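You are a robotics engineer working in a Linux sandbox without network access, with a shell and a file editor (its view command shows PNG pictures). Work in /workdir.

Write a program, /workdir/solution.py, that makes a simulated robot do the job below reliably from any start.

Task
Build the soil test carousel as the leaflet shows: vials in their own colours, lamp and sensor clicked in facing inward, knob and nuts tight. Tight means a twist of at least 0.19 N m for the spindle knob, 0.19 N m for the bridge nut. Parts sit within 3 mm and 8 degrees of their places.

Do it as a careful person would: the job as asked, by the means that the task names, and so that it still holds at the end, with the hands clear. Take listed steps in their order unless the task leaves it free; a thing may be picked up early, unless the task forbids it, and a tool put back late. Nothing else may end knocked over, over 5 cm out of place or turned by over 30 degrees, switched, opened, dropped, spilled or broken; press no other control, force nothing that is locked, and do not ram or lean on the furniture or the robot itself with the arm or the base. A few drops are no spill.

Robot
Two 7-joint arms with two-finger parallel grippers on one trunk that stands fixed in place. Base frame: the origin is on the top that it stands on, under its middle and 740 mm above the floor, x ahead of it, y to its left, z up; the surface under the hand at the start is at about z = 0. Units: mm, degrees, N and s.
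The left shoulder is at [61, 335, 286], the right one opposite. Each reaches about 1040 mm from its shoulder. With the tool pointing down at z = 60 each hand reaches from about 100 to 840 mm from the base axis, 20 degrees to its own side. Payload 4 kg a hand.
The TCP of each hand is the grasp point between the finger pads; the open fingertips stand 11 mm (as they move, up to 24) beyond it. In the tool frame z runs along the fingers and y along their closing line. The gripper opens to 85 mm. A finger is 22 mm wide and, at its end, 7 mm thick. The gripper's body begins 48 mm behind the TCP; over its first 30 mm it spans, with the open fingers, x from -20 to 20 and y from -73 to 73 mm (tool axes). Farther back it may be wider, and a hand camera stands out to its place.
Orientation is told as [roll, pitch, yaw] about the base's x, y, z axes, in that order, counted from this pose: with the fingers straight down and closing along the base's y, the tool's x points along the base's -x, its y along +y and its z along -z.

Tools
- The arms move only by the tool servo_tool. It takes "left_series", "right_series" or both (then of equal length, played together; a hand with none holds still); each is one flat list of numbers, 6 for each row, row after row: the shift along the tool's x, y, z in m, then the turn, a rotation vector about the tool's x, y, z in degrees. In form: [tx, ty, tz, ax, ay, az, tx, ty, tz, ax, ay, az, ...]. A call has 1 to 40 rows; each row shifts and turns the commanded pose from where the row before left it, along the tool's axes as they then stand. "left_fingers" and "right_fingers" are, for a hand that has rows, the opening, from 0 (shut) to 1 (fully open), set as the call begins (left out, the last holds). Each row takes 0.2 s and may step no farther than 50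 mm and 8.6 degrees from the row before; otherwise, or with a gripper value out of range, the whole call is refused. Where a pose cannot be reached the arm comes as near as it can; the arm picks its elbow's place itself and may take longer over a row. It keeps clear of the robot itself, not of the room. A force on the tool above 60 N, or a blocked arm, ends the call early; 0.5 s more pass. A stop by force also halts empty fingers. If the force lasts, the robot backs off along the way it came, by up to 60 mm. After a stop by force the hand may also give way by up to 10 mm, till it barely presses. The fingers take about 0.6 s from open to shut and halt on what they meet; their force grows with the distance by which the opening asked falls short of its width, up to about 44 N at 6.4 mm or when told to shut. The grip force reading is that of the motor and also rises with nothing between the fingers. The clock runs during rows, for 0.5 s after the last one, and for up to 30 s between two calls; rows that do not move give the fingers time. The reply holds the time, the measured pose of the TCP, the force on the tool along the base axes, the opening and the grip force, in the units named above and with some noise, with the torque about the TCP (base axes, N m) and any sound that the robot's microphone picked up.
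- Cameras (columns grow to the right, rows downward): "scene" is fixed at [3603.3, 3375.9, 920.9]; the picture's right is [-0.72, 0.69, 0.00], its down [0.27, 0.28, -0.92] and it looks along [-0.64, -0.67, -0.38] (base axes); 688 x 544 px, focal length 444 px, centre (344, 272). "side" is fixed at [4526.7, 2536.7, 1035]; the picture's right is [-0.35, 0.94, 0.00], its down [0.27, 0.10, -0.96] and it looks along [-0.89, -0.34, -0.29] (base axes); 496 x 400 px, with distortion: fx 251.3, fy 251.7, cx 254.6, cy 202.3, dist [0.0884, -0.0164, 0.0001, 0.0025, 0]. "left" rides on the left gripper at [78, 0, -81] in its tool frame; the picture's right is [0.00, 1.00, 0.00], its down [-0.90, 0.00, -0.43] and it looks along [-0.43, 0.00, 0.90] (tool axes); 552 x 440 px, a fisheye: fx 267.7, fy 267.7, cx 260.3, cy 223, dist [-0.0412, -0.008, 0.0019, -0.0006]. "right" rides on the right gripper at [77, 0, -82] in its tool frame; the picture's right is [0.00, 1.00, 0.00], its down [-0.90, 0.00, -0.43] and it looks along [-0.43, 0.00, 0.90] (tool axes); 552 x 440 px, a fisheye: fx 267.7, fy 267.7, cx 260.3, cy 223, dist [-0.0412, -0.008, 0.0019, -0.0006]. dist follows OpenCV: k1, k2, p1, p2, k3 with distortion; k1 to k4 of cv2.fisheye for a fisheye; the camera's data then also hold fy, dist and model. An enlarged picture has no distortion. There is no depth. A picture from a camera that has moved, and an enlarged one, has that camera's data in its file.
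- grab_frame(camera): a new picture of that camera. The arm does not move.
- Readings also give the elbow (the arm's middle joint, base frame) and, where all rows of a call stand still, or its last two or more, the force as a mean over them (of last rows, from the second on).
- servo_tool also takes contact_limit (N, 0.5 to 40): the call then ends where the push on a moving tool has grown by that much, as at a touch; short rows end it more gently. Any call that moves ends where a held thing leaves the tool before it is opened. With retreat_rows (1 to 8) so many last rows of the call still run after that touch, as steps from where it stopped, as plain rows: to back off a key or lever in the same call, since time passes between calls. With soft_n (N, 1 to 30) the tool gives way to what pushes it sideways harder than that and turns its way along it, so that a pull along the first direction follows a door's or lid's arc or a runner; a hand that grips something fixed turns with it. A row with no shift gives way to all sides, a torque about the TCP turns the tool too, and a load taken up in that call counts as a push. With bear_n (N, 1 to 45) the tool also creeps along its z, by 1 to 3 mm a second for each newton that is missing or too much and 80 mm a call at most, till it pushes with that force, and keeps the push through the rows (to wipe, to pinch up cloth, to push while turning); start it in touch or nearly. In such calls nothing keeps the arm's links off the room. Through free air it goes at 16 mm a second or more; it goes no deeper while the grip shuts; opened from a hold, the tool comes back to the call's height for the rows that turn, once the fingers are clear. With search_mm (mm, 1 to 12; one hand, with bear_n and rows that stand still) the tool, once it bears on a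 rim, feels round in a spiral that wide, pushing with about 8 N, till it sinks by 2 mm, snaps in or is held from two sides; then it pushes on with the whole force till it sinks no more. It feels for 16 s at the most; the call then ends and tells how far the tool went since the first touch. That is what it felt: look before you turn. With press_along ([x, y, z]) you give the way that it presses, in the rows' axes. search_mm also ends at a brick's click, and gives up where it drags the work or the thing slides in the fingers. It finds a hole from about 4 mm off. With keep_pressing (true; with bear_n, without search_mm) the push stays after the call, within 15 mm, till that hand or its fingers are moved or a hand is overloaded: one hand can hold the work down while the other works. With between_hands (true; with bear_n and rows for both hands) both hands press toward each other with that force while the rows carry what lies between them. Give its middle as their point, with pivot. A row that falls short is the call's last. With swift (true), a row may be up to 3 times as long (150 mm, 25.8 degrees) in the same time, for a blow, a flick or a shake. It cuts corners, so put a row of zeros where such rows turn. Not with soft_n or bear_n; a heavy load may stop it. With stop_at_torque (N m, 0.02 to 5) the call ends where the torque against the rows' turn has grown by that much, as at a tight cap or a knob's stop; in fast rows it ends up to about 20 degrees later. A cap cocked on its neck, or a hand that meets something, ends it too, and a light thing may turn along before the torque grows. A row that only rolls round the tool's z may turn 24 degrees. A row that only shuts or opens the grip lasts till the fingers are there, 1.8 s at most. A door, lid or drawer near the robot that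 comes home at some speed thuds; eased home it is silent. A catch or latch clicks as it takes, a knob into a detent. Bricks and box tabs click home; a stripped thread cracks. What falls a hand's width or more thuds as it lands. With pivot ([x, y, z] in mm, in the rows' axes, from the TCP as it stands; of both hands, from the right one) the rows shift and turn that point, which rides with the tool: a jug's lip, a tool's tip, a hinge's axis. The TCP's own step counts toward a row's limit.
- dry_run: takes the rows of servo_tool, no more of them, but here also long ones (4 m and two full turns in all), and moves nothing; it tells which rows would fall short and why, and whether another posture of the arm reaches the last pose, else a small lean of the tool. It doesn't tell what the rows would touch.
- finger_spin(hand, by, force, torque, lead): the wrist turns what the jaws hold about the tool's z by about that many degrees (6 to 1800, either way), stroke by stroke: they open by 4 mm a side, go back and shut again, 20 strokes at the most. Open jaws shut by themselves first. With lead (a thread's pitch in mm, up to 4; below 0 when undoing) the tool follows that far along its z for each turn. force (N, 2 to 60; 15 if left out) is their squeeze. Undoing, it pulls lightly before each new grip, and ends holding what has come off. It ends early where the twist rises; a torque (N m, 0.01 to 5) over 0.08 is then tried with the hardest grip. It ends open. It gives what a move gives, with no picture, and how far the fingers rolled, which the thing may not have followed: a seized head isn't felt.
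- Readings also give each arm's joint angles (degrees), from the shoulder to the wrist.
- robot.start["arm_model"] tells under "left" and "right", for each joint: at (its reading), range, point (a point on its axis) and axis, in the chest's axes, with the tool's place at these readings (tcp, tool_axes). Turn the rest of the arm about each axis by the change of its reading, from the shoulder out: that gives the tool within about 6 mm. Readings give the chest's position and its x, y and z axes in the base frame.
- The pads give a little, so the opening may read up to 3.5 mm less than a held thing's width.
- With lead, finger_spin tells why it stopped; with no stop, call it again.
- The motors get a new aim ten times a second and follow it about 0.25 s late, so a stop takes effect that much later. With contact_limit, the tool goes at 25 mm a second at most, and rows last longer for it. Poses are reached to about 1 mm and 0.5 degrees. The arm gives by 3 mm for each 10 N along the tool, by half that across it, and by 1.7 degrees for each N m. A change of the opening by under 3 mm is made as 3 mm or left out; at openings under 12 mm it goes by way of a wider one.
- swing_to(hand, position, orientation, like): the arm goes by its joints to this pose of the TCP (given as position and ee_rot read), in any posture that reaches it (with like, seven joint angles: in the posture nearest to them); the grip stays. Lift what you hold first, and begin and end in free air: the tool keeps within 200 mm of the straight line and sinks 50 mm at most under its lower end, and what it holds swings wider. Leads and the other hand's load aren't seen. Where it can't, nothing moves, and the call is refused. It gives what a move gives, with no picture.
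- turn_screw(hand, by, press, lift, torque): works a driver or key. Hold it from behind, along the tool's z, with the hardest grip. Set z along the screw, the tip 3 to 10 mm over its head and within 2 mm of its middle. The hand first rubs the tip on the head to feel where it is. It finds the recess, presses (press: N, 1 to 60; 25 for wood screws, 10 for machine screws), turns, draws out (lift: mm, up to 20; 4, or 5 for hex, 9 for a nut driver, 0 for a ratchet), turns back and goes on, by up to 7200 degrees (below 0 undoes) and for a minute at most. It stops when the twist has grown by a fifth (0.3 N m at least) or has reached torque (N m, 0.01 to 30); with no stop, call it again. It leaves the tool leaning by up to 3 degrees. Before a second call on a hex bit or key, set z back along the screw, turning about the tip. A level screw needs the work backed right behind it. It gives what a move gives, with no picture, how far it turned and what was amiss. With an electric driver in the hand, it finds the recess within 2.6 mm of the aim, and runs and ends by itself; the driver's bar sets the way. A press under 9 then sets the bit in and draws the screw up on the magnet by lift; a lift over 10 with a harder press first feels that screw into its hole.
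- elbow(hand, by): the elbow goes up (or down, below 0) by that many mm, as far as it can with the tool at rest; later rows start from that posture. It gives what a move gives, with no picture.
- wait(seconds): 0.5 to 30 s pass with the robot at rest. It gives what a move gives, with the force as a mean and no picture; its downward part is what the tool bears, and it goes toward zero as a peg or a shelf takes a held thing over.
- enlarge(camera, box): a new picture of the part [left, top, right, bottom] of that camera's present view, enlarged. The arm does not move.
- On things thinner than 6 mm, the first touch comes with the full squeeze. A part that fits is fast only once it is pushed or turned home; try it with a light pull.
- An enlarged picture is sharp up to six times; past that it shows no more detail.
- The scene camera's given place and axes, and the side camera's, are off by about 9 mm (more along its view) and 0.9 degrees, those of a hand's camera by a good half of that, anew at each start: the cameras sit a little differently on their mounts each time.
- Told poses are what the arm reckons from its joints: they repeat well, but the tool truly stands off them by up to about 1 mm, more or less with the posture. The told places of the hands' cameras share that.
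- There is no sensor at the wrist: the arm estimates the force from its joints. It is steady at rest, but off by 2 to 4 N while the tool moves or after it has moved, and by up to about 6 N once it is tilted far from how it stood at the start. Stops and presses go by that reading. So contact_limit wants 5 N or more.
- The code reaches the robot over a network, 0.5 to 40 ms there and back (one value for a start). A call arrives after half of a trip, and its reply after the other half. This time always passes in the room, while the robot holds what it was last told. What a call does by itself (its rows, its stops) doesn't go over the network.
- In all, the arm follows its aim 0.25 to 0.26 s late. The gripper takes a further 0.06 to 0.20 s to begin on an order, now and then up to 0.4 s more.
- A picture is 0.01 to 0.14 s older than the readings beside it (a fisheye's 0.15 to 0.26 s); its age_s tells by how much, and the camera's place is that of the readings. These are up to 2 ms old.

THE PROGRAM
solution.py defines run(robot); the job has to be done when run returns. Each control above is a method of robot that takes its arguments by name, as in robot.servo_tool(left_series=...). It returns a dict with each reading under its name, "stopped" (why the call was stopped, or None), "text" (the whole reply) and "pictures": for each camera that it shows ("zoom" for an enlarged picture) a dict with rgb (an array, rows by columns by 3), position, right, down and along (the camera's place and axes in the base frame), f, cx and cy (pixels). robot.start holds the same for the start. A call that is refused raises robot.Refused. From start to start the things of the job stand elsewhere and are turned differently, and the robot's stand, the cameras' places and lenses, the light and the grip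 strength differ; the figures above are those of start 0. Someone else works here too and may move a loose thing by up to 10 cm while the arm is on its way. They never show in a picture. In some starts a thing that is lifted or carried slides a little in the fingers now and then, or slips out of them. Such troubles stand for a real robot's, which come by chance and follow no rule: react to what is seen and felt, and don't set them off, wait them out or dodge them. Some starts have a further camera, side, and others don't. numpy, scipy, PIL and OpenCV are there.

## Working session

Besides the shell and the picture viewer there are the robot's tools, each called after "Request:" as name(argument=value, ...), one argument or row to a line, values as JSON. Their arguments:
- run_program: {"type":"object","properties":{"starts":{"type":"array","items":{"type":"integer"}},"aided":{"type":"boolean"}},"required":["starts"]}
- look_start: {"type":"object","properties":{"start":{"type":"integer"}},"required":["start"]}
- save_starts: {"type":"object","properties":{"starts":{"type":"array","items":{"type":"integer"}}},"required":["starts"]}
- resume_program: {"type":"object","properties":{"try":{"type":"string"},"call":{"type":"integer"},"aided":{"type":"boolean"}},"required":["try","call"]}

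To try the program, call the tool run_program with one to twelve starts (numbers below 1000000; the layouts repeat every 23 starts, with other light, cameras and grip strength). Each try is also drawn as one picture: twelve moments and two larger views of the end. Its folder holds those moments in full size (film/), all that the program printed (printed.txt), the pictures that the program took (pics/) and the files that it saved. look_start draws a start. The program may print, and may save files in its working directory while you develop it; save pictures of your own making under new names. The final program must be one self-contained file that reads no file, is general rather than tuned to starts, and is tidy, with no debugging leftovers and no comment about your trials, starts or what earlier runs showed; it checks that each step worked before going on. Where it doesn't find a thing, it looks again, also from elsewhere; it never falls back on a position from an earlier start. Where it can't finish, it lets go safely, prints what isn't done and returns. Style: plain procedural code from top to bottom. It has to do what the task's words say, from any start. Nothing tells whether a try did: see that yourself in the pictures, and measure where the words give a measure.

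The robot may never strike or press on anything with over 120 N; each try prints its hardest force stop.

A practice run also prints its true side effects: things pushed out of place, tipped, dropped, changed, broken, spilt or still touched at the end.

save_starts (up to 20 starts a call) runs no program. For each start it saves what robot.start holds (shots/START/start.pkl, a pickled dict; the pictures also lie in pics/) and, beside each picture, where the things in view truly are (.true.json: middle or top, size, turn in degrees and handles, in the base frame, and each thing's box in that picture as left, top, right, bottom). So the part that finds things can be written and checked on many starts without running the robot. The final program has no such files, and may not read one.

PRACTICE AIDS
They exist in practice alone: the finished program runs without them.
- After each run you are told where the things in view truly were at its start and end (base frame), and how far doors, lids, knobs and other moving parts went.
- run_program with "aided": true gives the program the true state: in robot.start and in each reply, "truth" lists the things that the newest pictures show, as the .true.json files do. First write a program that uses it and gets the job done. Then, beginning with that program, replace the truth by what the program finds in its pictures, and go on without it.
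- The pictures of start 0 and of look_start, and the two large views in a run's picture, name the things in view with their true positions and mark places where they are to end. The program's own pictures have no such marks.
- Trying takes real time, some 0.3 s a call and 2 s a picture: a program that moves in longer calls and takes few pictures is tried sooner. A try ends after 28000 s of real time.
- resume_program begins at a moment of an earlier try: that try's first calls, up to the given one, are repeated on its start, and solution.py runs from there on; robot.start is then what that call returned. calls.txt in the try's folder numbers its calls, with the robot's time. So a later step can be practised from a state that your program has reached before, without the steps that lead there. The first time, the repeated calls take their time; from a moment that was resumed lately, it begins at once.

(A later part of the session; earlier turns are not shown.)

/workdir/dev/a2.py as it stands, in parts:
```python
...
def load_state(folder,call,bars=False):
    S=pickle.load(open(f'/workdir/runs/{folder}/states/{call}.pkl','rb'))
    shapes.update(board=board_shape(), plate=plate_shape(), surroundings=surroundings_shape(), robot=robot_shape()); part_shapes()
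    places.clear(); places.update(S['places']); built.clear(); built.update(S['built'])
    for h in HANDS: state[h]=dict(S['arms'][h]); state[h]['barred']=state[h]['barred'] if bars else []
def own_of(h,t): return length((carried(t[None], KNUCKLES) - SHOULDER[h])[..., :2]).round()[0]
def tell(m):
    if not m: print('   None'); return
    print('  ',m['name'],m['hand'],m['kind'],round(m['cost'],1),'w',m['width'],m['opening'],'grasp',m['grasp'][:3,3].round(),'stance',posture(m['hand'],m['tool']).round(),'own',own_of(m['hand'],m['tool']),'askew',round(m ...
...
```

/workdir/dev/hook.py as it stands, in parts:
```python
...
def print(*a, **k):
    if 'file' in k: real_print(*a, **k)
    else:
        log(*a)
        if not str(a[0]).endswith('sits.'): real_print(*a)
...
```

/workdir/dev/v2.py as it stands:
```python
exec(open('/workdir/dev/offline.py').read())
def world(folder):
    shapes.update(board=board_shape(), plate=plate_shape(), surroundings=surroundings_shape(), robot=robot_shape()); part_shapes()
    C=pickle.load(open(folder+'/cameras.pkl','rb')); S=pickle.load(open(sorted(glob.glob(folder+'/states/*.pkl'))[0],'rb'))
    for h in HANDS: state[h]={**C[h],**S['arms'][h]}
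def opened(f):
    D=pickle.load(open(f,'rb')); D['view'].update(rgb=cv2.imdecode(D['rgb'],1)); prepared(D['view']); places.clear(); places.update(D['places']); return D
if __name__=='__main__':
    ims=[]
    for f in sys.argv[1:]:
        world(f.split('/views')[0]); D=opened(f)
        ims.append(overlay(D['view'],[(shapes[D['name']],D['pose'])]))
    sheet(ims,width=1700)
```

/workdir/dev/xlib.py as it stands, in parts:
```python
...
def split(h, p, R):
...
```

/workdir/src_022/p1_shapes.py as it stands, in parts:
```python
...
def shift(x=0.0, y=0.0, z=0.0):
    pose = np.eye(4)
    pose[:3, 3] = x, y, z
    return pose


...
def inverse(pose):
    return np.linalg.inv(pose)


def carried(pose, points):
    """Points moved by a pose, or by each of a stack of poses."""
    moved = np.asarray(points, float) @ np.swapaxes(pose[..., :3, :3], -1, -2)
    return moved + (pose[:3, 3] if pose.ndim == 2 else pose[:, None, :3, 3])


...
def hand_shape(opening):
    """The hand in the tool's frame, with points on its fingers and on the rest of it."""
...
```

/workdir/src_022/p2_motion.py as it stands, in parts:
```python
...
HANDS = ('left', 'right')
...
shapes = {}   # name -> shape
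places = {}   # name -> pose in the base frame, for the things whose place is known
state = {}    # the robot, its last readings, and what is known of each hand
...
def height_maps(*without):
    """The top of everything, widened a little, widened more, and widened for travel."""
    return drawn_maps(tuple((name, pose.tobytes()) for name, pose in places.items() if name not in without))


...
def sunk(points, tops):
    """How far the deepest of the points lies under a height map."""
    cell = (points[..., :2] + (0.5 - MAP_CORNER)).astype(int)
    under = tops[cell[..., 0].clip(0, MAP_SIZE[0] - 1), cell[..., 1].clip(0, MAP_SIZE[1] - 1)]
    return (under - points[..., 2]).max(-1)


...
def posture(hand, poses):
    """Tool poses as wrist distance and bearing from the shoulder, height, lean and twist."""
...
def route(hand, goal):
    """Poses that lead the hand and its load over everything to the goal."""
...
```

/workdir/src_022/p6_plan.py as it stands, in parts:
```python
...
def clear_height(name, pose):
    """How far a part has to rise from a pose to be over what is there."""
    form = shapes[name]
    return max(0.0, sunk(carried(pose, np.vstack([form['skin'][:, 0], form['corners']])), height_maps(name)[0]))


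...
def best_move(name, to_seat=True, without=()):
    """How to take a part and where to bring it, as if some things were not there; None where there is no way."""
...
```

Request:
run_program(
  starts=[72,80,84,85,86,87],
)

```text
start 72: the program ran to its end; ended at 1629 s after 893 calls; force stops 0; side effects: carousel funnel on the floor; picture: runs/023_start72/film.png
truly, at the start (base frame, mm): spindle bearing middle [569.0, 170.0, 12.0], turned -34.0 degrees; vial carousel middle [573.0, -184.0, 35.0], turned 160.0 degrees; red vial middle [297.0, 267.0, 37.0], turned -118.0 degrees; orange vial middle [330.0, 35.0, 37.0], turned -159.0 degrees; yellow vial middle [188.0, 191.0, 37.0], turned 148.0 degrees; green vial middle [399.0, 310.0, 37.0], turned 56.0 degrees; blue vial middle [141.0, 215.0, 26.0], turned -122.0 degrees; purple vial middle [291.0, 321.0, 26.0], turned -89.0 degrees; long spacer middle [647.0, -294.0, 52.0], turned 135.0 degrees; long spacer middle [202.0, 152.0, 52.0], turned 135.0 degrees; funnel bridge middle [316.0, 143.0, 29.0], turned 135.0 degrees; feed funnel middle [455.0, 246.0, 37.0], turned 70.0 degrees; spindle knob middle [700.0, -277.0, 23.0], turned 38.0 degrees; test lamp middle [845.0, -220.0, 15.0], turned 177.0 degrees; colour sensor middle [389.0, 127.0, 26.0], turned -122.0 degrees; bridge nut middle [795.0, -265.0, 12.0], turned -68.0 degrees
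truly, at the end (base frame, mm): spindle bearing middle [599.0, -87.0, 32.0], turned -132.0 degrees; vial carousel middle [599.0, -87.0, 62.0], turned 137.0 degrees; red vial middle [573.0, -115.0, 68.0], turned -45.0 degrees; orange vial middle [561.0, -77.0, 68.0], turned 49.0 degrees; yellow vial middle [588.0, -49.0, 68.0], turned -41.0 degrees; green vial middle [626.0, -58.0, 68.0], turned 33.0 degrees; blue vial middle [508.0, 4.0, 30.0], turned -104.0 degrees; purple vial middle [610.0, -124.0, 68.0], turned -123.0 degrees; long spacer middle [772.0, -364.0, 52.0], turned 137.0 degrees; long spacer middle [307.0, 60.0, 52.0], turned 129.0 degrees; funnel bridge middle [422.0, 58.0, 29.0], turned 137.0 degrees; feed funnel middle [1478.0, 79.0, -725.0], turned -79.0 degrees; spindle knob middle [598.0, -87.0, 98.0], turned -40.0 degrees; colour sensor middle [495.0, 45.0, 26.0], turned -119.0 degrees; bridge nut middle [884.0, -332.0, 13.0], turned -133.0 degrees; bridge nut middle [407.0, 9.0, 23.0], turned 16.0 degrees
Not done: blue vial, lamp, sensor, spacer 1, spacer 2, bridge, nut 1, nut 2, funnel.
calls 893 time 1628.9 cpu 122 MB 503

start 80: the program ran to its end; ended at 2068 s after 943 calls; force stops 0; side effects: none; picture: runs/023_start80/film.png
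truly, at the start (base frame, mm): spindle bearing middle [693.0, -204.0, 17.0], turned 95.0 degrees; vial carousel middle [525.0, -385.0, 35.0], turned 115.0 degrees; red vial middle [739.0, 180.0, 26.0], turned 164.0 degrees; orange vial middle [461.0, 21.0, 37.0], turned -111.0 degrees; yellow vial middle [505.0, 77.0, 37.0], turned -72.0 degrees; green vial middle [747.0, 70.0, 37.0], turned 178.0 degrees; blue vial middle [786.0, -36.0, 9.0], turned -90.0 degrees; purple vial middle [622.0, 68.0, 37.0], turned -27.0 degrees; long spacer middle [500.0, -515.0, 52.0], turned 90.0 degrees; long spacer middle [500.0, 115.0, 52.0], turned 90.0 degrees; funnel bridge middle [575.0, 28.0, 29.0], turned 90.0 degrees; feed funnel middle [610.0, 199.0, 26.0], turned 143.0 degrees; spindle knob middle [728.0, -265.0, 23.0], turned 124.0 degrees; test lamp middle [736.0, -603.0, 15.0], turned 155.0 degrees; colour sensor middle [676.0, 121.0, 25.0], turned -162.0 degrees; bridge nut middle [584.0, -553.0, 23.0], turned 104.0 degrees
truly, at the end (base frame, mm): spindle bearing middle [588.0, -200.0, 32.0], turned 41.0 degrees; vial carousel middle [589.0, -200.0, 62.0], turned 90.0 degrees; red vial middle [550.0, -200.0, 68.0], turned -116.0 degrees; orange vial middle [570.0, -166.0, 68.0], turned 49.0 degrees; yellow vial middle [609.0, -166.0, 68.0], turned 52.0 degrees; green vial middle [628.0, -201.0, 68.0], turned -136.0 degrees; blue vial middle [608.0, -233.0, 68.0], turned 78.0 degrees; purple vial middle [569.0, -233.0, 68.0], turned 63.0 degrees; long spacer middle [550.0, -274.0, 66.0], turned -116.0 degrees; long spacer middle [550.0, -126.0, 66.0], turned 125.0 degrees; funnel bridge middle [550.0, -200.0, 111.0], turned 90.0 degrees; feed funnel middle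 [549.0, -200.0, 125.0], turned 53.0 degrees; spindle knob middle [588.0, -200.0, 98.0], turned 41.0 degrees; test lamp middle [614.0, -275.0, 53.0], turned 90.0 degrees; colour sensor middle [615.0, -124.0, 53.0], turned 90.0 degrees; bridge nut middle [549.0, -274.0, 127.0], turned 111.0 degrees
The carousel is built.
calls 943 time 2067.5 cpu 156 MB 495

start 84: the program ran to its end; ended at 2002 s after 927 calls; force stops 0; side effects: none; picture: runs/023_start84/film.png
truly, at the start (base frame, mm): spindle bearing middle [468.0, -260.0, 17.0], turned 178.0 degrees; vial carousel middle [525.0, -385.0, 35.0], turned 115.0 degrees; red vial middle [671.0, 91.0, 37.0], turned -5.0 degrees; orange vial middle [529.0, 199.0, 9.0], turned -180.0 degrees; yellow vial middle [798.0, 75.0, 9.0], turned 88.0 degrees; green vial middle [721.0, 196.0, 26.0], turned -51.0 degrees; blue vial middle [533.0, 131.0, 37.0], turned -102.0 degrees; purple vial middle [622.0, -18.0, 37.0], turned 29.0 degrees; long spacer middle [500.0, -515.0, 52.0], turned 90.0 degrees; long spacer middle [500.0, 115.0, 52.0], turned 90.0 degrees; funnel bridge middle [575.0, 28.0, 29.0], turned 90.0 degrees; feed funnel middle [743.0, -46.0, 37.0], turned 115.0 degrees; spindle knob middle [698.0, -294.0, 23.0], turned -167.0 degrees; test lamp middle [612.0, -505.0, 26.0], turned -123.0 degrees; colour sensor middle [680.0, 163.0, 20.0], turned 90.0 degrees; bridge nut middle [697.0, -552.0, 23.0], turned 121.0 degrees
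truly, at the end (base frame, mm): spindle bearing middle [588.0, -200.0, 32.0], turned -24.0 degrees; vial carousel middle [589.0, -200.0, 62.0], turned 89.0 degrees; red vial middle [550.0, -199.0, 68.0], turned -67.0 degrees; orange vial middle [570.0, -166.0, 68.0], turned 152.0 degrees; yellow vial middle [610.0, -166.0, 68.0], turned -74.0 degrees; green vial middle [628.0, -201.0, 68.0], turned 29.0 degrees; blue vial middle [608.0, -235.0, 68.0], turned -157.0 degrees; purple vial middle [569.0, -233.0, 68.0], turned 171.0 degrees; long spacer middle [549.0, -275.0, 66.0], turned 165.0 degrees; long spacer middle [550.0, -126.0, 66.0], turned 53.0 degrees; funnel bridge middle [550.0, -199.0, 111.0], turned 90.0 degrees; feed funnel middle [550.0, -199.0, 125.0], turned 32.0 degrees; spindle knob middle [588.0, -200.0, 98.0], turned 137.0 degrees; test lamp middle [614.0, -275.0, 53.0], turned 90.0 degrees; colour sensor middle [614.0, -124.0, 53.0], turned 90.0 degrees; bridge nut middle [549.0, -274.0, 127.0], turned 169.0 degrees
The carousel is built.
calls 927 time 2001.9 cpu 154 MB 494

start 85: the program ran to its end; ended at 3639 s after 2850 calls; force stops 0; side effects: none; picture: runs/023_start85/film.png
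truly, at the start (base frame, mm): spindle bearing middle [474.0, -232.0, 17.0], turned -111.0 degrees; vial carousel middle [538.0, -422.0, 35.0], turned -106.0 degrees; red vial middle [786.0, 157.0, 9.0], turned 88.0 degrees; orange vial middle [771.0, 88.0, 26.0], turned 165.0 degrees; yellow vial middle [477.0, 75.0, 37.0], turned 108.0 degrees; green vial middle [566.0, 149.0, 37.0], turned 11.0 degrees; blue vial middle [685.0, 45.0, 37.0], turned 119.0 degrees; purple vial middle [633.0, 157.0, 37.0], turned -118.0 degrees; long spacer middle [500.0, -515.0, 52.0], turned 90.0 degrees; long spacer middle [500.0, 115.0, 52.0], turned 90.0 degrees; funnel bridge middle [575.0, 28.0, 29.0], turned 90.0 degrees; feed funnel middle [703.0, 196.0, 26.0], turned -106.0 degrees; spindle knob middle [755.0, -268.0, 23.0], turned -67.0 degrees; test lamp middle [613.0, -611.0, 15.0], turned 125.0 degrees; colour sensor middle [756.0, -46.0, 24.0], turned 86.0 degrees; bridge nut middle [643.0, -491.0, 23.0], turned 78.0 degrees
truly, at the end (base frame, mm): spindle bearing middle [587.0, -201.0, 32.0], turned -48.0 degrees; vial carousel middle [591.0, -207.0, 105.0], turned 90.0 degrees; red vial middle [787.0, 157.0, 9.0], turned 89.0 degrees; orange vial middle [771.0, 88.0, 26.0], turned 165.0 degrees; yellow vial middle [477.0, 75.0, 37.0], turned 108.0 degrees; green vial middle [566.0, 149.0, 37.0], turned 11.0 degrees; blue vial middle [685.0, 45.0, 37.0], turned 119.0 degrees; purple vial middle [633.0, 157.0, 37.0], turned -118.0 degrees; long spacer middle [500.0, -515.0, 52.0], turned 90.0 degrees; long spacer middle [500.0, 115.0, 52.0], turned 90.0 degrees; funnel bridge middle [575.0, 28.0, 29.0], turned 90.0 degrees; feed funnel middle [703.0, 196.0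, 26.0], turned -106.0 degrees; spindle knob middle [755.0, -268.0, 23.0], turned -67.0 degrees; test lamp middle [613.0, -611.0, 15.0], turned 125.0 degrees; colour sensor middle [756.0, -46.0, 24.0], turned 86.0 degrees; bridge nut middle [643.0, -491.0, 23.0], turned 78.0 degrees
Not done: carousel, knob, green vial, yellow vial, orange vial, red vial, purple vial, blue vial, lamp, sensor, spacer 1, spacer 2, bridge, nut 1, nut 2, funnel.
calls 2850 time 3639.0 cpu 218 MB 493

start 86: the program ran to its end; ended at 2042 s after 985 calls; force stops 1, the hardest at 60 N; side effects: none; picture: runs/023_start86/film.png
truly, at the start (base frame, mm): spindle bearing middle [726.0, -86.0, 11.0], turned -147.0 degrees; vial carousel middle [481.0, -353.0, 35.0], turned -26.0 degrees; red vial middle [484.0, 111.0, 37.0], turned -5.0 degrees; orange vial middle [457.0, 238.0, 26.0], turned 56.0 degrees; yellow vial middle [696.0, 119.0, 37.0], turned 29.0 degrees; green vial middle [572.0, 239.0, 26.0], turned 9.0 degrees; blue vial middle [685.0, 28.0, 37.0], turned 92.0 degrees; purple vial middle [402.0, 243.0, 9.0], turned 1.0 degrees; long spacer middle [450.0, -465.0, 52.0], turned 90.0 degrees; long spacer middle [450.0, 165.0, 52.0], turned 90.0 degrees; funnel bridge middle [525.0, 78.0, 29.0], turned 90.0 degrees; feed funnel middle [445.0, 40.0, 39.0], turned 90.0 degrees; spindle knob middle [690.0, -282.0, 23.0], turned -57.0 degrees; test lamp middle [721.0, -502.0, 23.0], turned 0.0 degrees; colour sensor middle [581.0, 152.0, 26.0], turned -136.0 degrees; bridge nut middle [522.0, -500.0, 23.0], turned 118.0 degrees
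truly, at the end (base frame, mm): vial carousel middle [539.0, -150.0, 62.0], turned 89.0 degrees; red vial middle [500.0, -149.0, 68.0], turned 85.0 degrees; orange vial middle [520.0, -116.0, 68.0], turned 108.0 degrees; yellow vial middle [559.0, -116.0, 68.0], turned 114.0 degrees; green vial middle [578.0, -151.0, 68.0], turned 49.0 degrees; blue vial middle [558.0, -184.0, 68.0], turned 40.0 degrees; purple vial middle [519.0, -183.0, 68.0], turned 61.0 degrees; long spacer middle [499.0, -223.0, 66.0], turned 57.0 degrees; long spacer middle [499.0, -77.0, 66.0], turned 65.0 degrees; funnel bridge middle [500.0, -149.0, 111.0], turned -90.0 degrees; feed funnel middle [499.0, -149.0, 125.0], turned 99.0 degrees; spindle knob middle [538.0, -150.0, 98.0], turned -166.0 degrees; test lamp middle [564.0, -226.0, 53.0], turned 90.0 degrees; colour sensor middle [564.0, -75.0, 53.0], turned 89.0 degrees; bridge nut middle [499.0, -224.0, 127.0], turned 61.0 degrees; bridge nut middle [499.0, -76.0, 127.0], turned -112.0 degrees
The carousel is built.
calls 985 time 2042.3 cpu 159 MB 494

start 87: the program ran to its end; ended at 1854 s after 860 calls; force stops 0; side effects: none; picture: runs/023_start87/film.png
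truly, at the start (base frame, mm): spindle bearing middle [777.0, -516.0, 11.0], turned -128.0 degrees; vial carousel middle [525.0, -385.0, 35.0], turned 115.0 degrees; red vial middle [616.0, -12.0, 37.0], turned -68.0 degrees; orange vial middle [470.0, -46.0, 37.0], turned -5.0 degrees; yellow vial middle [685.0, 101.0, 37.0], turned 178.0 degrees; green vial middle [442.0, 52.0, 37.0], turned 38.0 degrees; blue vial middle [679.0, 148.0, 37.0], turned -50.0 degrees; purple vial middle [758.0, 37.0, 37.0], turned 70.0 degrees; long spacer middle [500.0, -515.0, 52.0], turned 90.0 degrees; long spacer middle [500.0, 115.0, 52.0], turned 90.0 degrees; funnel bridge middle [575.0, 28.0, 29.0], turned 90.0 degrees; feed funnel middle [528.0, 169.0, 26.0], turned -19.0 degrees; spindle knob middle [726.0, -238.0, 23.0], turned -52.0 degrees; test lamp middle [615.0, -531.0, 26.0], turned -178.0 degrees; colour sensor middle [789.0, -40.0, 15.0], turned -18.0 degrees; bridge nut middle [696.0, -559.0, 23.0], turned -43.0 degrees
truly, at the end (base frame, mm): spindle bearing middle [589.0, -200.0, 32.0], turned 162.0 degrees; vial carousel middle [589.0, -200.0, 62.0], turned 89.0 degrees; red vial middle [551.0, -199.0, 68.0], turned -38.0 degrees; orange vial middle [571.0, -166.0, 68.0], turned 2.0 degrees; yellow vial middle [609.0, -166.0, 68.0], turned 41.0 degrees; green vial middle [629.0, -201.0, 68.0], turned 39.0 degrees; blue vial middle [608.0, -234.0, 68.0], turned 33.0 degrees; purple vial middle [569.0, -233.0, 68.0], turned 103.0 degrees; long spacer middle [549.0, -275.0, 66.0], turned -81.0 degrees; long spacer middle [550.0, -125.0, 66.0], turned -94.0 degrees; funnel bridge middle [550.0, -199.0, 111.0], turned 90.0 degrees; feed funnel middle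 [551.0, -200.0, 125.0], turned -149.0 degrees; spindle knob middle [589.0, -200.0, 98.0], turned 163.0 degrees; test lamp middle [615.0, -275.0, 53.0], turned 90.0 degrees; colour sensor middle [615.0, -124.0, 53.0], turned 90.0 degrees; bridge nut middle [550.0, -274.0, 127.0], turned -108.0 degrees
The carousel is built.
calls 860 time 1854.4 cpu 144 MB 497
```

```bash
cd /workdir; python dev/sum.py runs/023_start* | cut -c1-170; grep -n "MOVE\|sits\.\|FIND" runs/023_start72/log.txt | cut -c1-175 | head -40
```

```text
== runs/023_start72 {'knob': 2}
   knob | [350 569s]   BAR right (-39.3,-340.2,44.5 t180.0)
   [371 594s]   grasp knob 38/74 x-1.6 y-0.3 z1.5 a-0.8
   blue vial | [552 1048s]     l [ 25.1 -41.1 119.3] [0.0, -19.9, 171.3] w 17.3  heard: thud, thud
   [554 1053s]   grasp blue vial 65/125 x-1.7 y0.0 z0.8 a-10.1
   blue vial | [568 1073s] FIND plate [485.77  -9.35   0.  ]
   blue vial | [598 1119s] FIND ['blue vial'] [523.73 -20.29  66.15]
   blue vial | [659 1230s] SWING left [-70.7, 7.2, -2.4, 97.1, 0.4, 76.0, 38.1] None
   blue vial | [754 1386s] FIND ['blue vial'] None
   blue vial | [759 1398s] SWING left [-70.1, 7.0, -1.6, 97.4, 0.2, 75.7, 38.6] None
   blue vial | [893 1624s] SWING left [-71.8, 6.9, -3.6, 97.5, 0.4, 75.6, 38.4] None
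   blue vial | [893 1629s] Not done: blue vial, lamp, sensor, spacer 1, spacer 2, bridge, nut 1, nut 2, funnel.
   dry refusals 0 | ['[893 1629s] Not done: blue vial, lamp, sensor, spacer 1, spacer 2, bridge, nut 1, nut 2, funnel.']
== runs/023_start80 {'blue vial': 4, 'lamp': 4, 'sensor': 3}
   [278 435s]   grasp knob 40/76 x-1.1 y0.3 z1.7 a-1.2
   [425 861s]   grasp green vial 37/77 x1.0 y0.1 z1.2 a-0.1
   [438 886s]   misfit green vial [ 1.9 -0.3  1.1]
   blue vial | [443 894s]   BAR right (189.8,163.9,29.7 t164.8)
   [464 921s]   grasp blue vial 55/100 x1.7 y0.2 z0.0 a-0.0
   [488 960s]   grasp blue vial 40/64 x1.7 y0.5 z0.1 a-0.4
   lamp | [549 1050s] FIND ['lamp'] [ 736.12 -603.61   14.14]
   [602 1125s]   grasp lamp 45/63 x2.2 y-0.1 z0.1 a-0.1
   sensor | [662 1216s] SWING right [-65.9, 6.7, 3.2, 97.7, -0.4, 75.5, 39.1] None
   [674 1242s]   grasp sensor 28/55 x1.9 y-0.6 z-0.1 a-0.7
   dry refusals 0 | ['[943 2068s] The carousel is built.']
== runs/023_start84 {'orange vial': 2, 'yellow vial': 3, 'lamp': 2, 'sensor': 2, 'nut 2': 2}
   [432 865s]   misfit green vial [ 2.6 -0.2  0. ]
   [501 975s]   grasp yellow vial 74/140 x0.3 y0.5 z0.0 a2.1
   [572 1085s]   misfit yellow vial [ 2.1 -0.6  0. ]
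   sensor | [699 1281s] SWING left [-69.0, 7.0, -0.2, 97.4, 0.0, 75.8, 38.8] None
   dry refusals 0 | ['[927 2002s] The carousel is built.']
== runs/023_start85 {'bearing': 2, 'carousel': 22}
   [203 340s]   misfit bearing [ 3.2 54.3  9.9]
   [228 375s]   misfit bearing [ 0.6 -2.6  0. ]
   [251 407s]   misfit bearing [ 0.3 -3.2  0. ]
   [265 428s]   grasp bearing 52/116 x1.5 y0.3 z-2.1 a-1.4
   bearing | [275 443s] FIND plate [ 588.13 -200.55    0.01]
   [302 478s]   misfit bearing [2.8 5.4 0. ]
   [326 509s]   misfit bearing [ 0.2 -2.3  0. ]
   [345 538s]   misfit bearing [ 0.7 -2.8  0. ]
   [364 566s]   misfit bearing [ 0.6 -2.9  0. ]
   [383 592s]   misfit bearing [ 0.6 -1.8  0. ]
   carousel | [408 630s] FIND plate [ 587.74 -201.47    0.01]
   [439 671s]   misfit carousel [ 5.  43.7  9.8]
   carousel | [468 714s] FIND plate [ 587.74 -201.47    0.01]
   [520 783s]   misfit carousel [ 1.7 44.4  7.9]
   carousel | [547 824s] FIND plate [ 587.74 -201.47    0.01]
   [641 941s]   insert carousel False (1.1,-5.0,109.3 t0.4)
   [645 945s]   grasp carousel 253/369 x-0.7 y-0.2 z0.2 a5.9
   carousel | [686 993s] FIND plate [ 587.74 -201.47    0.01]
   [793 1114s]   insert carousel False (-1.3,4.2,109.6 t1.2)
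   [797 1118s]   grasp carousel 271/393 x-0.2 y0.0 z0.1 a2.9
   carousel | [834 1164s] FIND plate [ 587.74 -201.47    0.01]
   [921 1267s]   insert carousel False (-1.7,4.0,109.3 t1.2)
   carousel | [962 1318s] FIND plate [ 587.74 -201.47    0.01]
   [1065 1435s]   insert carousel False (-3.1,4.3,109.0 t1.2)
   [1069 1439s]   grasp carousel 280/389 x-0.6 y0.1 z-0.2 a4.0
   carousel | [1109 1489s] FIND plate [ 587.74 -201.47    0.01]
   [1190 1583s]   misfit carousel [ 3.3 43.7  7.1]
   carousel | [1217 1622s] FIND plate [ 587.74 -201.47    0.01]
   [1293 1716s]   misfit carousel [ 5.4 43.1 13.1]
   carousel | [1318 1744s] FIND plate [ 587.74 -201.47    0.01]
   [1417 1857s]   insert carousel False (-3.8,6.1,109.6 t0.4)
   carousel | [1456 1907s] FIND plate [ 587.74 -201.47    0.01]
   [1502 1964s]   misfit carousel [ 2.5 43.1  5.1]
   carousel | [1529 2004s] FIND plate [ 587.74 -201.47    0.01]
   [1609 2104s]   misfit carousel [ 4.3 43.7  9.9]
   carousel | [1634 2144s] FIND plate [ 587.74 -201.47    0.01]
   [1716 2245s]   misfit carousel [ 6.  43.5 12.9]
   [1778 2321s]   misfit carousel [ 2.7 43.4  7. ]
   [1842 2403s]   misfit carousel [ 1.6 43.3  3.9]
   [1968 2566s]   insert carousel False (-0.3,-5.5,109.6 t0.9)
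   [1972 2570s]   grasp carousel 250/368 x-0.4 y-0.2 z-0.6 a5.6
   [2120 2749s]   insert carousel False (-3.0,-6.3,109.8 t0.3)
   [2148 2786s]   grasp carousel 278/392 x-0.2 y0.4 z1.2 a-0.1
   [2266 2918s]   insert carousel False (-2.3,3.9,109.8 t1.1)
   [2346 3019s]   misfit carousel [ 3.3 43.3  8.7]
   [2474 3181s]   insert carousel False (0.5,-5.3,110.2 t0.7)
   [2478 3185s]   grasp carousel 251/366 x-0.6 y-0.1 z-0.3 a5.5
   [2617 3346s]   insert carousel False (-2.3,3.6,109.3 t0.6)
   [2742 3493s]   misfit carousel [ 2.9 43.6  7.7]
   dry refusals 0 | ['[2850 3639s] Not done: carousel, knob, green vial, yellow vial, orange vial, red vial, purple vial, blue vial, lamp, sensor, spacer 1, spacer 2, bri
== runs/023_start86 {'bearing': 2, 'purple vial': 4, 'lamp': 4, 'sensor': 2}
   bearing | [189 308s]     r [188.7 -34.6  73. ] [-4.3, 11.7, -159.1] w 0.0 stopped in row 6 (right hand): the held thing left the tool; the commanded pose is now the me
   bearing | [190 311s] FIND ['bearing'] [ 726.6 -183.9   20. ]
   [489 936s]   grasp purple vial 45/64 x-0.5 y0.3 z4.7 a3.1
   purple vial | [520 982s] FIND ['purple vial'] [ 553.7 -398.    20. ]
   [547 1026s]   grasp purple vial 48/80 x-1.9 y0.0 z-0.2 a-0.1
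   [632 1145s]   grasp lamp 46/63 x2.8 y-0.0 z-0.1 a-1.1
   [636 1154s]   grasp lamp 50/70 x0.9 y-0.1 z-0.1 a3.7
   [743 1320s]   grasp sensor 53/86 x1.4 y0.6 z1.7 a-3.1
   [967 2016s]   grasp funnel 92/152 x-0.5 y-0.5 z1.2 a-0.3
   dry refusals 0 | ['[985 2042s] The carousel is built.']
== runs/023_start87 {'bearing': 2, 'lamp': 4, 'sensor': 2}
   [344 723s]   misfit green vial [0.2 1.8 0. ]
   [401 804s]   misfit orange vial [ 2.  -1.1  0. ]
   [430 843s]   misfit red vial [1.9 0.7 0. ]
   lamp | [499 944s] FIND ['lamp'] [ 615.61 -531.18   25.54]
   [555 1033s]   grasp lamp 55/92 x2.3 y-0.4 z0.1 a-0.2
   dry refusals 0 | ['[860 1854s] The carousel is built.']
6:[44 74s] FIND ['bearing', 'carousel', 'knob'] None
41:[255 422s] MOVE bearing left seat cost 1.1 lean 23/0 w33/48 grasp [ 0.   0.  25.4] from (182.9,67.4,6.6 t23.3) to (0.0,0.0,26.0 t0.0) cpu 58
76:[310 502s] The bearing sits.
77:[310 502s] MOVE carousel right seat cost 0.7 lean 0/0 w26/41 grasp [ 0. -0. 52.] from (-63.5,-185.0,11.1 t0.0) to (-0.0,0.0,38.0 t0.0) cpu 62
91:[343 557s] The carousel sits.
92:[343 557s] MOVE knob right seat cost 0.5 lean 0/0 w25/40 grasp [ 0.   0.  32.1] from (-40.0,-340.5,12.4 t0.0) to (-0.0,0.0,86.0 t0.0) cpu 66
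99:[356 575s] MOVE knob right seat cost 0.5 lean 0/0 w25/40 grasp [ 0.   0.  32.1] from (-39.4,-340.8,12.0 t0.0) to (-0.0,0.0,86.0 t0.0) cpu 67
116:[391 809s] The knob sits.
117:[391 809s] MOVE green vial right seat cost 0.6 lean 10/10 w18/33 grasp [-2.5  0.  60.2] from (163.5,286.6,10.3 t0.0) to (38.9,-0.0,42.1 t0.0) cpu 72
131:[419 848s] The green vial sits.
132:[419 848s] MOVE orange vial right seat cost 0.5 lean 0/0 w18/33 grasp [ 0.   0.  42.4] from (-81.1,141.1,10.6 t0.0) to (-19.5,33.9,42.1 t0.0) cpu 78
146:[448 890s] The orange vial sits.
147:[448 890s] MOVE red vial right seat cost 0.9 lean 0/0 w18/33 grasp [ 0.   0.  46.4] from (60.8,328.7,10.4 t0.0) to (-39.1,0.1,42.1 t0.0) cpu 85
161:[476 933s] The red vial sits.
162:[476 933s] MOVE purple vial left seat cost 1.0 lean 10/10 w18/33 grasp [ 3.9  0.  44.1] from (94.8,370.7,-0.9 t0.0) to (-19.6,-33.7,42.1 t0.0) cpu 90
178:[508 984s] The purple vial sits.
179:[508 984s] MOVE yellow vial left seat cost 0.9 lean 20/20 w18/33 grasp [ 9.   0.  58.8] from (-69.6,352.8,10.7 t0.0) to (19.5,33.8,42.1 t0.0) cpu 94
192:[539 1031s] The yellow vial sits.
193:[539 1031s] MOVE blue vial left seat cost 1.6 lean 20/20 w18/33 grasp [ 9.   0.  46.8] from (-84.4,402.5,-0.5 t0.0) to (19.4,-33.7,42.1 t0.0) cpu 97
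204:[568 1073s] FIND plate [485.77  -9.35   0.  ]
218:[598 1119s] FIND ['blue vial'] [523.73 -20.29  66.15]
235:[754 1386s] FIND ['blue vial'] None
```

```bash
cd /workdir; sed -n 193,218p runs/023_start72/log.txt | cut -c1-200; sed -n 547,556p runs/023_start72/calls.txt; sed -n 1,12p runs/023_start85/log.txt | cut -c1-170; grep -n "fit \|kit fit" runs/023_start85/log.txt | head -30 | cut -c1-150; grep -n "60 N\|above 60\|force on the tool" runs/023_start86/log.txt | grep -v "contact_limit" | cut -c1-260
```

```text
[539 1031s] MOVE blue vial left seat cost 1.6 lean 20/20 w18/33 grasp [ 9.   0.  46.8] from (-84.4,402.5,-0.5 t0.0) to (19.4,-33.7,42.1 t0.0) cpu 97
[542 1037s]   fit drift_of 89/146 d [-0.8   0.6   0.29] rot [-0.3 -0.2 -0. ]
[543 1037s]     l {'contact_limit': 10} [-86.4 395.   71.3] [0.1, -20.1, 123.0] F [1.4, 0.0, -0.4] w 32.6  
[544 1038s]     l {'contact_limit': 8} [-86.1 394.4  46.1] [0.1, -20.0, 123.0] F [0.6, 0.1, 0.3] w 32.6  
[549 1044s]     l {} [-86.2 394.5  45.8] [0.0, -20.0, 123.0] F [1.1, 0.1, 0.0] w 17.7  
[552 1048s]     l {} [ 25.1 -41.1 119.3] [0.0, -19.9, 171.3] F [0.9, 0.3, -1.0] w 17.3  heard: thud, thud
[554 1053s]   grasp blue vial 65/125 x-1.7 y0.0 z0.8 a-10.1
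[558 1057s]   grasp blue vial 68/123 x-0.2 y0.2 z-0.1 a-0.1
[559 1057s]   fit seen_goal 22/191 d [ 1.41 -1.08 -0.25] rot [-0.  0. -0.]
[559 1057s]   goal UNSEEN
[568 1073s]   fit follow_plate 91/415 d [-0.5  -0.36 -0.  ] rot [-0.   0.  -0.2]
[568 1073s] FIND plate [485.77  -9.35   0.  ]
[572 1080s]   grasp blue vial 70/122 x0.3 y0.2 z0.1 a-0.2
[573 1080s]   fit seen_goal 21/189 d [ 1.41 -1.01 -0.24] rot [-0.  0. -0.]
[573 1080s]   goal UNSEEN
[577 1084s]     l {'contact_limit': 7} [ 22.5 -42.1  87.9] [0.2, -9.6, 156.2] F [0.9, 0.9, 1.3] w 17.3  
[577 1087s]   insert blue vial True (19.0,-34.6,39.9 t0.1)
[586 1098s]   fit follow_plate 14/100 d [ 1.28 -2.11 -0.  ] rot [-0.   0.   0.1]
[586 1098s]   search blue vial 2 (22.6,-14.8,82.4 t180.0) [0.03 0.18] 17.7
[589 1107s]   fit follow_plate 19/117 d [ 1.28 -3.01 -0.  ] rot [ 0.  -0.  -0.4]
[589 1107s]   search blue vial 3 (22.4,-0.1,75.8 t180.0) [0.15 0.1 ] 9.8
[595 1114s]   fit follow_plate 14/100 d [ 0.47 -0.11 -0.  ] rot [-0.  -0.  -0.3]
[595 1114s]   search blue vial 2 (31.3,-40.0,69.7 t117.9) [0.17 0.17] 11.8
[598 1119s]   fit follow_plate 13/100 d [ 0.93 -1.49  0.  ] rot [-0.  -0.  -0.1]
[598 1119s]   search blue vial 3 (12.4,-16.5,77.6 t151.0) [0.07 0.19] 11.7
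[598 1119s] FIND ['blue vial'] [523.73 -20.29  66.15]
547 1043.1 s servo_tool
548 1044.0 s servo_tool
549 1045.9 s servo_tool
550 1047.5 s servo_tool
551 1047.5 s dry_run
552 1052.4 s servo_tool
553 1053.4 s servo_tool
554 1053.4 s enlarge
555 1053.9 s dry_run
556 1056.3 s servo_tool
[0 0s] guess [ 590. -202.] 0.0 0.72
[44 73s]   kit fit 321/527
[44 73s] mount left [ 1.02 -0.83  3.65] [ 0.05 -0.18 -0.21]
[44 73s] mount right [-4.58 -4.42  8.73] [ 0.52  0.44 -0.19]
[44 73s] plate [ 587.87 -200.6     0.01] [-0.    0.   -0.06] board [ 587.55 -200.55   -0.01]
[44 73s] FIND ['bearing', 'carousel', 'knob'] None
[74 115s]   search carousel 10 (-50.7,-221.1,10.5 t0.0) [0.63 0.63] 261.4
[74 115s]   search funnel 10 (113.8,397.5,-1.1 t0.0) [0.83 0.72] 105.2
[74 115s]   search lamp 10 (9.9,-388.8,10.4 t90.6) [0.72 0.69] 35.3
[74 115s]   search sensor 10 (168.9,181.5,18.6 t77.8) [0.71 0.71] 12.5
[74 115s]   search bridge 10 (-14.9,229.4,24.2 t0.0) [0.82 0.64] 309.7
[74 115s]   search green vial 10 (-23.8,350.9,8.9 t0.0) [0.41 0.62] 114.7
2:[44 73s]   kit fit 321/527
42:[182 313s]   fit drift_of 70/115 d [-0.67 -0.66 -0.06] rot [ 0.1 -0.3  0. ]
47:[191 324s]   fit seen_goal 78/164 d [0.29 1.13 0.  ] rot [-0.  0.  0.]
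51:[203 340s]   fit follow_plate 40/75 d [ 0.28 -0.09 -0.  ] rot [-0.   0.   0.2]
53:[203 340s]   misfit bearing [ 3.2 54.3  9.9]
71:[228 375s]   fit follow_plate 20/54 d [-0.18  0.01  0.  ] rot [ 0.  -0.  -0.2]
73:[228 375s]   misfit bearing [ 0.6 -2.6  0. ]
85:[251 407s]   fit follow_plate 20/52 d [0.15 0.11 0.  ] rot [ 0.  -0.  -0.1]
87:[251 407s]   misfit bearing [ 0.3 -3.2  0. ]
89:[254 415s]   fit drift_of 38/84 d [-1.73  0.75 -0.03] rot [-0.  -0.3 -0. ]
94:[266 428s]   fit seen_goal 13/184 d [-0.65 -0.75 -0.  ] rot [ 0. -0.  0.]
96:[275 443s]   fit follow_plate 44/541 d [-0.01 -0.27 -0.  ] rot [ 0.  0. -0.]
99:[280 449s]   fit seen_goal 16/158 d [-0.63 -1.29 -0.02] rot [-0.  -0.   0.1]
103:[293 467s]   fit follow_plate 8/60 d [ 0.49 -1.07  0.  ] rot [-0.  -0.   0.4]
105:[296 470s]   fit follow_plate 15/108 d [ 0.19 -1.23 -0.  ] rot [-0.  -0.   0.2]
107:[302 478s]   fit follow_plate 15/42 d [ 0.05 -0.69 -0.  ] rot [ 0. -0. -0.]
109:[302 478s]   misfit bearing [2.8 5.4 0. ]
122:[326 509s]   fit follow_plate 16/52 d [-0.6 -0.6  0. ] rot [-0.  0.  0.]
124:[326 509s]   misfit bearing [ 0.2 -2.3  0. ]
136:[345 538s]   fit follow_plate 18/54 d [-0.39  0.5  -0.  ] rot [ 0. -0.  0.]
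138:[345 538s]   misfit bearing [ 0.7 -2.8  0. ]
150:[364 566s]   fit follow_plate 16/50 d [ 0.53 -0.44  0.  ] rot [-0. -0.  0.]
152:[364 566s]   misfit bearing [ 0.6 -2.9  0. ]
163:[383 592s]   fit follow_plate 18/52 d [ 0.01  0.31 -0.  ] rot [-0.  0.  0.]
165:[383 592s]   misfit bearing [ 0.6 -1.8  0. ]
168:[386 601s]   fit drift_of 334/465 d [ 0.88 -0.82 -0.09] rot [-0.1 -0.1 -0.1]
173:[399 619s]   fit seen_goal 19/180 d [0.52 0.62 0.  ] rot [ 0.   0.  -0.1]
175:[408 630s]   fit follow_plate 106/516 d [-0.03  0.    0.  ] rot [ 0.  0. -0.]
178:[413 640s]   fit seen_goal 18/179 d [ 0.52  0.37 -0.  ] rot [0. 0. 0.]
190:[439 671s]   fit follow_plate 36/322 d [-0.36  1.12  0.  ] rot [0. 0. 0.]
208:[519 981s]     r {} [  15.3 -248.8   87.9] [-0.2, 0.0, 164.4] F [-0.9, -0.6, 0.6] w 0.0 stopped in row 1 (right hand): the force on the tool passed its limit at 60 N (the readings are from after the 
```

```bash
cd /workdir; OMP_NUM_THREADS=1 python dev/v2.py $(ls runs/023_start72/views/*drift_of* | tail -1) $(ls runs/023_start72/views/055*) $(ls runs/023_start85/views/*seen_goal* | head -3)
```

```text
(no output)
```

View /workdir/pics/m.png

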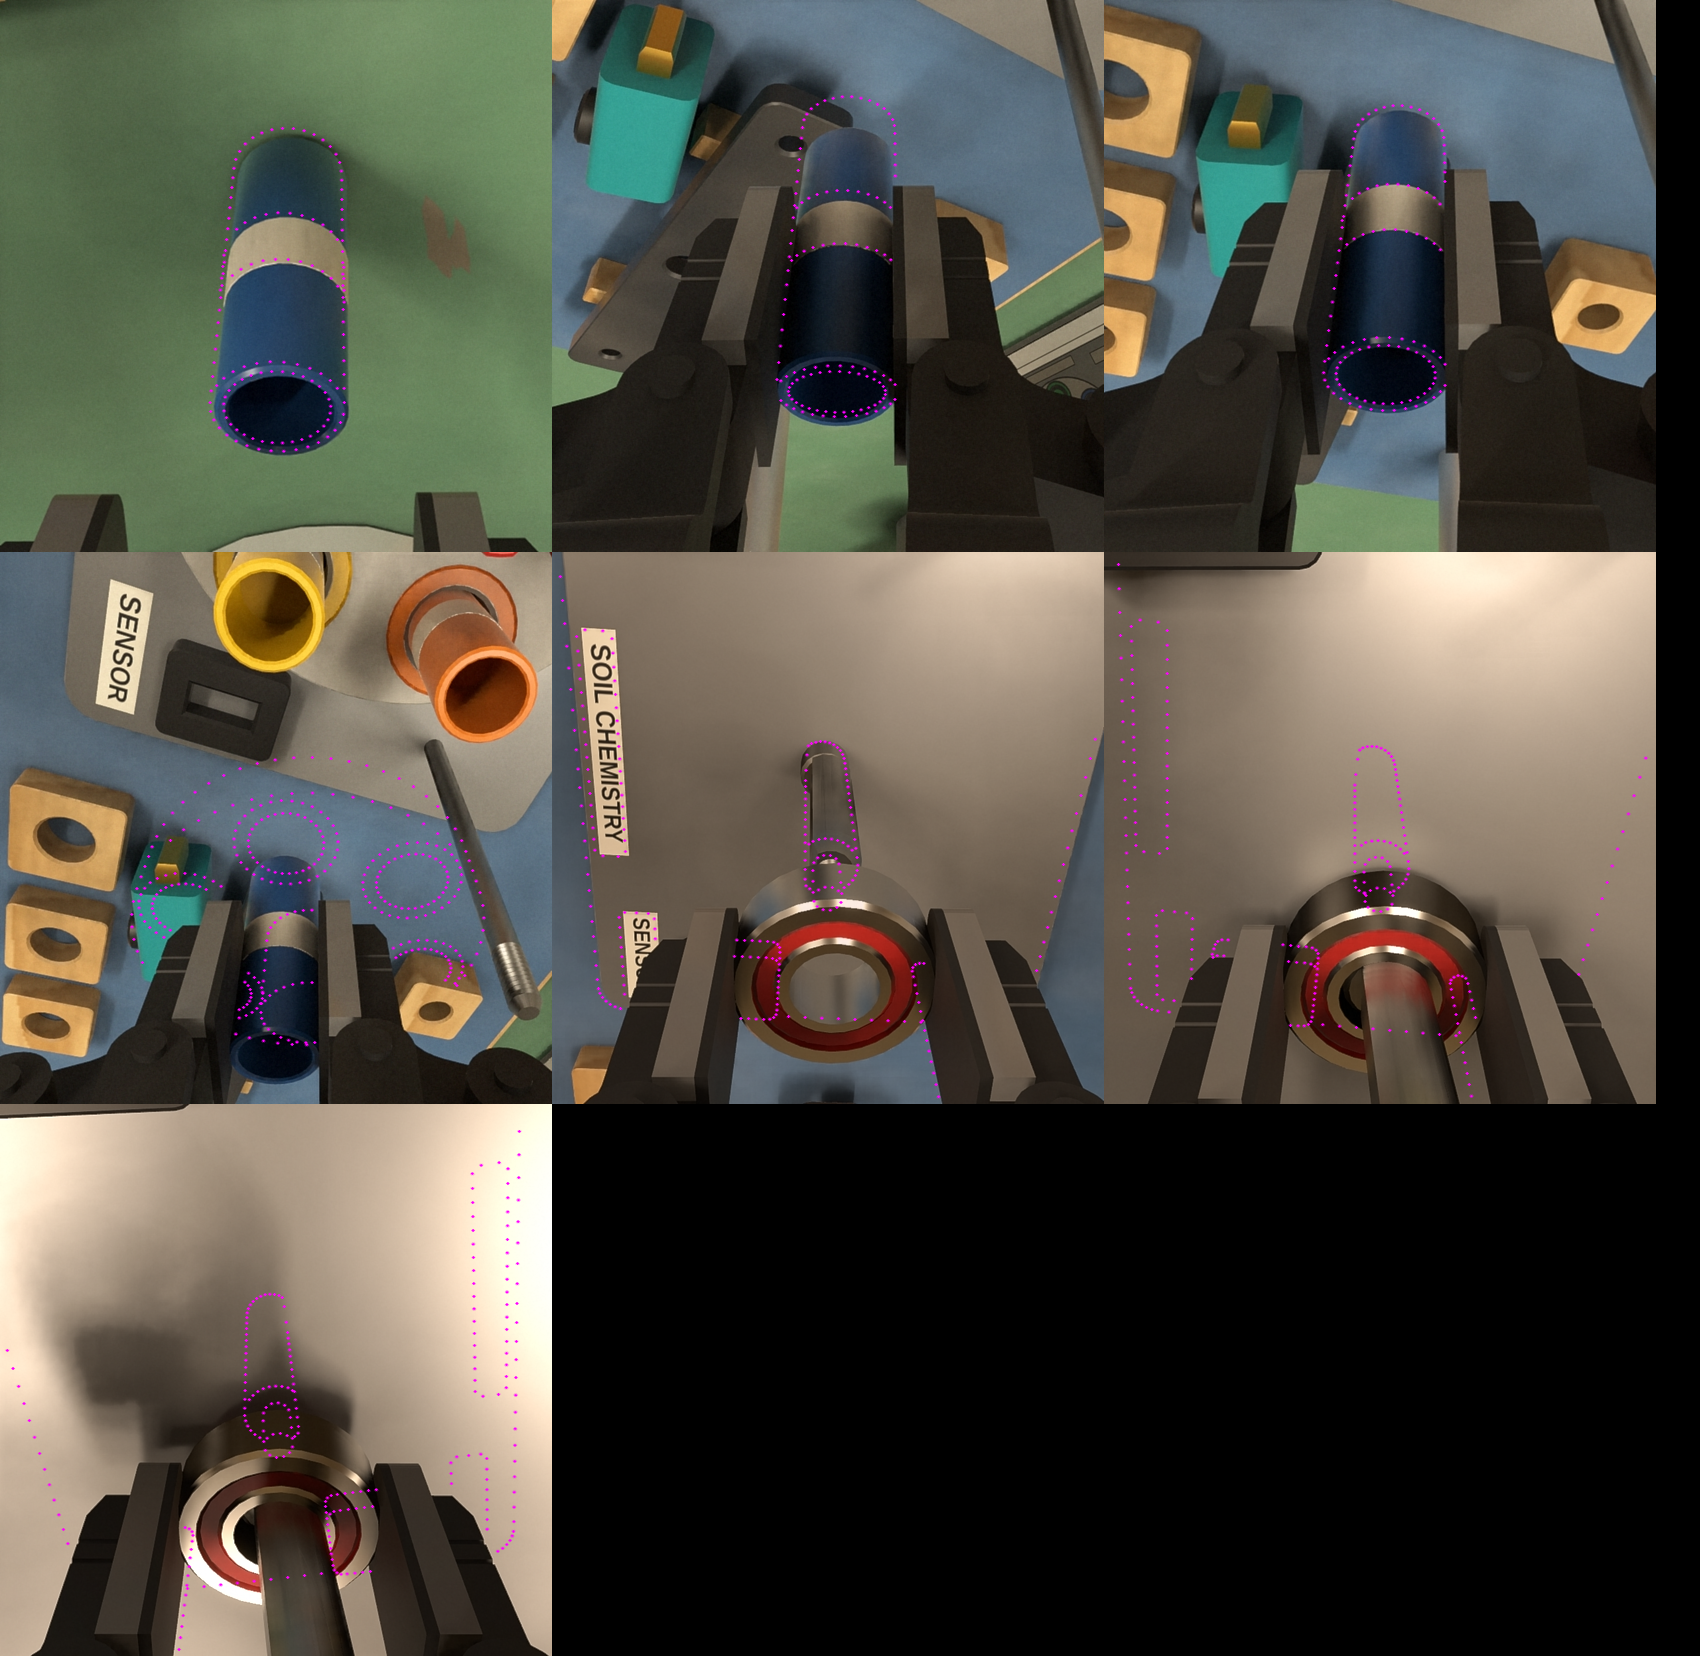

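```bash
cd /workdir; cat > dev/a6.py <<'E'
exec(open('/workdir/dev/a2.py').read().split("if __name__")[0])
load_state('023_start72',539)
for h in HANDS: state[h]['load']=[]
K=inverse(places['board'])
for n in places: print(n,(K@places[n])[:3,3].round(1),end='; ')
print()
m=best_move('blue vial'); tell(m); hand='left'; name='blue vial'; form=shapes[name]
rise=max(25,clear_height(name,places.pop(name))+10); print('rise',rise)
state[hand]['aim']=shift(z=rise)@m['tool']; grasp=m['grasp']
state[hand]['load']=[carried(inverse(grasp), np.vstack([form['corners'], form['skin'][::5, 0]]))]
state['reply']={'left_joint angles':[0,0,0,0,0,0,-posture(hand,m['tool'])[5]]}
R=route(hand,shift(z=m['rise'])@m['goal']@grasp)
hs=hand_shape(20); pts=np.vstack([hs['fingers'],hs['body']])
for p in [state[hand]['aim']]+R: print((K@p)[:3,3].round(), posture(hand,p).round(), 'clear hand',round(-sunk(carried(p,pts),height_maps('robot')[0])),'load',round(-sunk(carried(p,state[hand]['load'][0]),height_maps()[0])), own_of(hand,p))
E
OMP_NUM_THREADS=1 timeout 500 python dev/a6.py; grep -n "spacer 2\|nut 2" runs/023_start72/log.txt | head -8 | cut -c1-140; ls runs/023_start72/film | tr '\n' ' '
```

```text
robot [-336.4  350.6    0. ]; board [0. 0. 0.]; plate [-0.6 -0.5  0. ]; surroundings [0. 0. 0.]; blue vial [-84.6 402.1  -0.5]; bridge [-12.9 227.6  32.9]; nut 1 [  37.1 -398.8    0.6]; funnel [158.5 201.3  11. ]; sensor [ 31.2 139.   26.4]; nut 2 [-58.5 206.3  11.7]; lamp [  86.8 -384.8   12.3]; bearing [-0.6 -0.7 25.8]; carousel [-0.6 -0.4 38.5]; knob [-0.1 -0.6 86.2]; green vial [39.9 -1.3 42.2]; orange vial [-18.3  33.3  41.3]; red vial [-38.    0.1  41.9]; purple vial [-20.3 -35.   41.8]; yellow vial [20.8 33.2 41.5]; 
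   blue vial left seat 1.6 w 18 33 grasp [ 9.  0. 47.] stance [256. -56.  46.  11. -17.  -1.] own [169. 167. 236.] askew 0.0 goal [523. -19.  42.] tilt 0
rise 25
[-86. 393.  71.] [256. -56.  71.  11. -17.  -1.] clear hand 45 load 25 [169. 167. 236.]
[-86. 393. 108.] [256. -56. 108.  11. -17.  -1.] clear hand 82 load 62 [169. 167. 236.]
[-90. 366. 109.] [281. -54. 109.  11. -16.   0.] clear hand 80 load 62 [194. 195. 262.]
[-91. 339. 109.] [306. -53. 109.  12. -15.   2.] clear hand 71 load 51 [219. 222. 289.]
[-92. 312. 109.] [331. -52. 109.  12. -14.   3.] clear hand 71 load 15 [244. 250. 315.]
[-92. 286. 109.] [356. -50. 109.  13. -14.   5.] clear hand 71 load 51 [269. 277. 341.]
[-90. 259. 109.] [382. -49. 109.  14. -13.   6.] clear hand 71 load 51 [294. 304. 367.]
[-87. 232. 109.] [407. -48. 109.  14. -12.   8.] clear hand 71 load 51 [318. 331. 393.]
[-83. 205. 109.] [432. -46. 109.  15. -11.   9.] clear hand 47 load 34 [343. 358. 418.]
[-77. 179. 109.] [457. -45. 109.  15. -10.  11.] clear hand 52 load 33 [367. 385. 444.]
[-71. 153. 184.] [482. -43. 184.  16. -10.  12.] clear hand 118 load 127 [392. 412. 469.]
[-63. 127. 185.] [507. -42. 185.  16.  -9.  13.] clear hand 129 load 127 [416. 438. 494.]
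[-54. 102. 185.] [533. -41. 185.  17.  -8.  15.] clear hand 95 load 127 [441. 465. 519.]
[-44.  77. 185.] [558. -39. 185.  17.  -7.  16.] clear hand 109 load 15 [465. 491. 544.]
[-33.  52. 185.] [583. -38. 185.  18.  -6.  18.] clear hand 101 load 112 [489. 517. 569.]
[-20.  28. 185.] [608. -37. 185.  18.  -5.  19.] clear hand 65 load 45 [512. 543. 593.]
[ -7.   4. 185.] [633. -35. 185.  19.  -5.  21.] clear hand 48 load 28 [536. 569. 617.]
[  8. -19. 185.] [659. -34. 185.  19.  -4.  22.] clear hand 52 load 28 [560. 594. 642.]
[ 24. -42. 171.] [684. -32. 171.  20.  -3.  24.] clear hand 86 load 66 [583. 620. 666.]
[ 24. -42. 120.] [684. -32. 120.  20.  -3.  24.] clear hand 35 load 15 [583. 620. 666.]
21:[77 130s]   search nut 2 10 (37.8,-399.5,-1.4 t0.0) [0.17 0.71] 128.3
23:[77 130s]   search spacer 2 10 (-123.7,590.5,9.5 t0.0) [0.31 0.  ] 113.5
37:[163 287s]   search nut 2 2 (36.9,-398.8,0.6 t0.0) [0.44 0.46] 114.5
40:[255 422s]   search spacer 2 28 (-167.5,575.6,118.7 t122.3) [0.33 0.22] 57.0
248:[893 1629s] Not done: blue vial, lamp, sensor, spacer 1, spacer 2, bridge, nut 1, nut 2, funnel.
00_0s.png 01_47s.png 02_86s.png 03_168s.png 04_236s.png 05_339s.png 06_474s.png 07_735s.png 08_1022s.png 09_1204s.png 10_1411s.png 11_1629s.png 
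```

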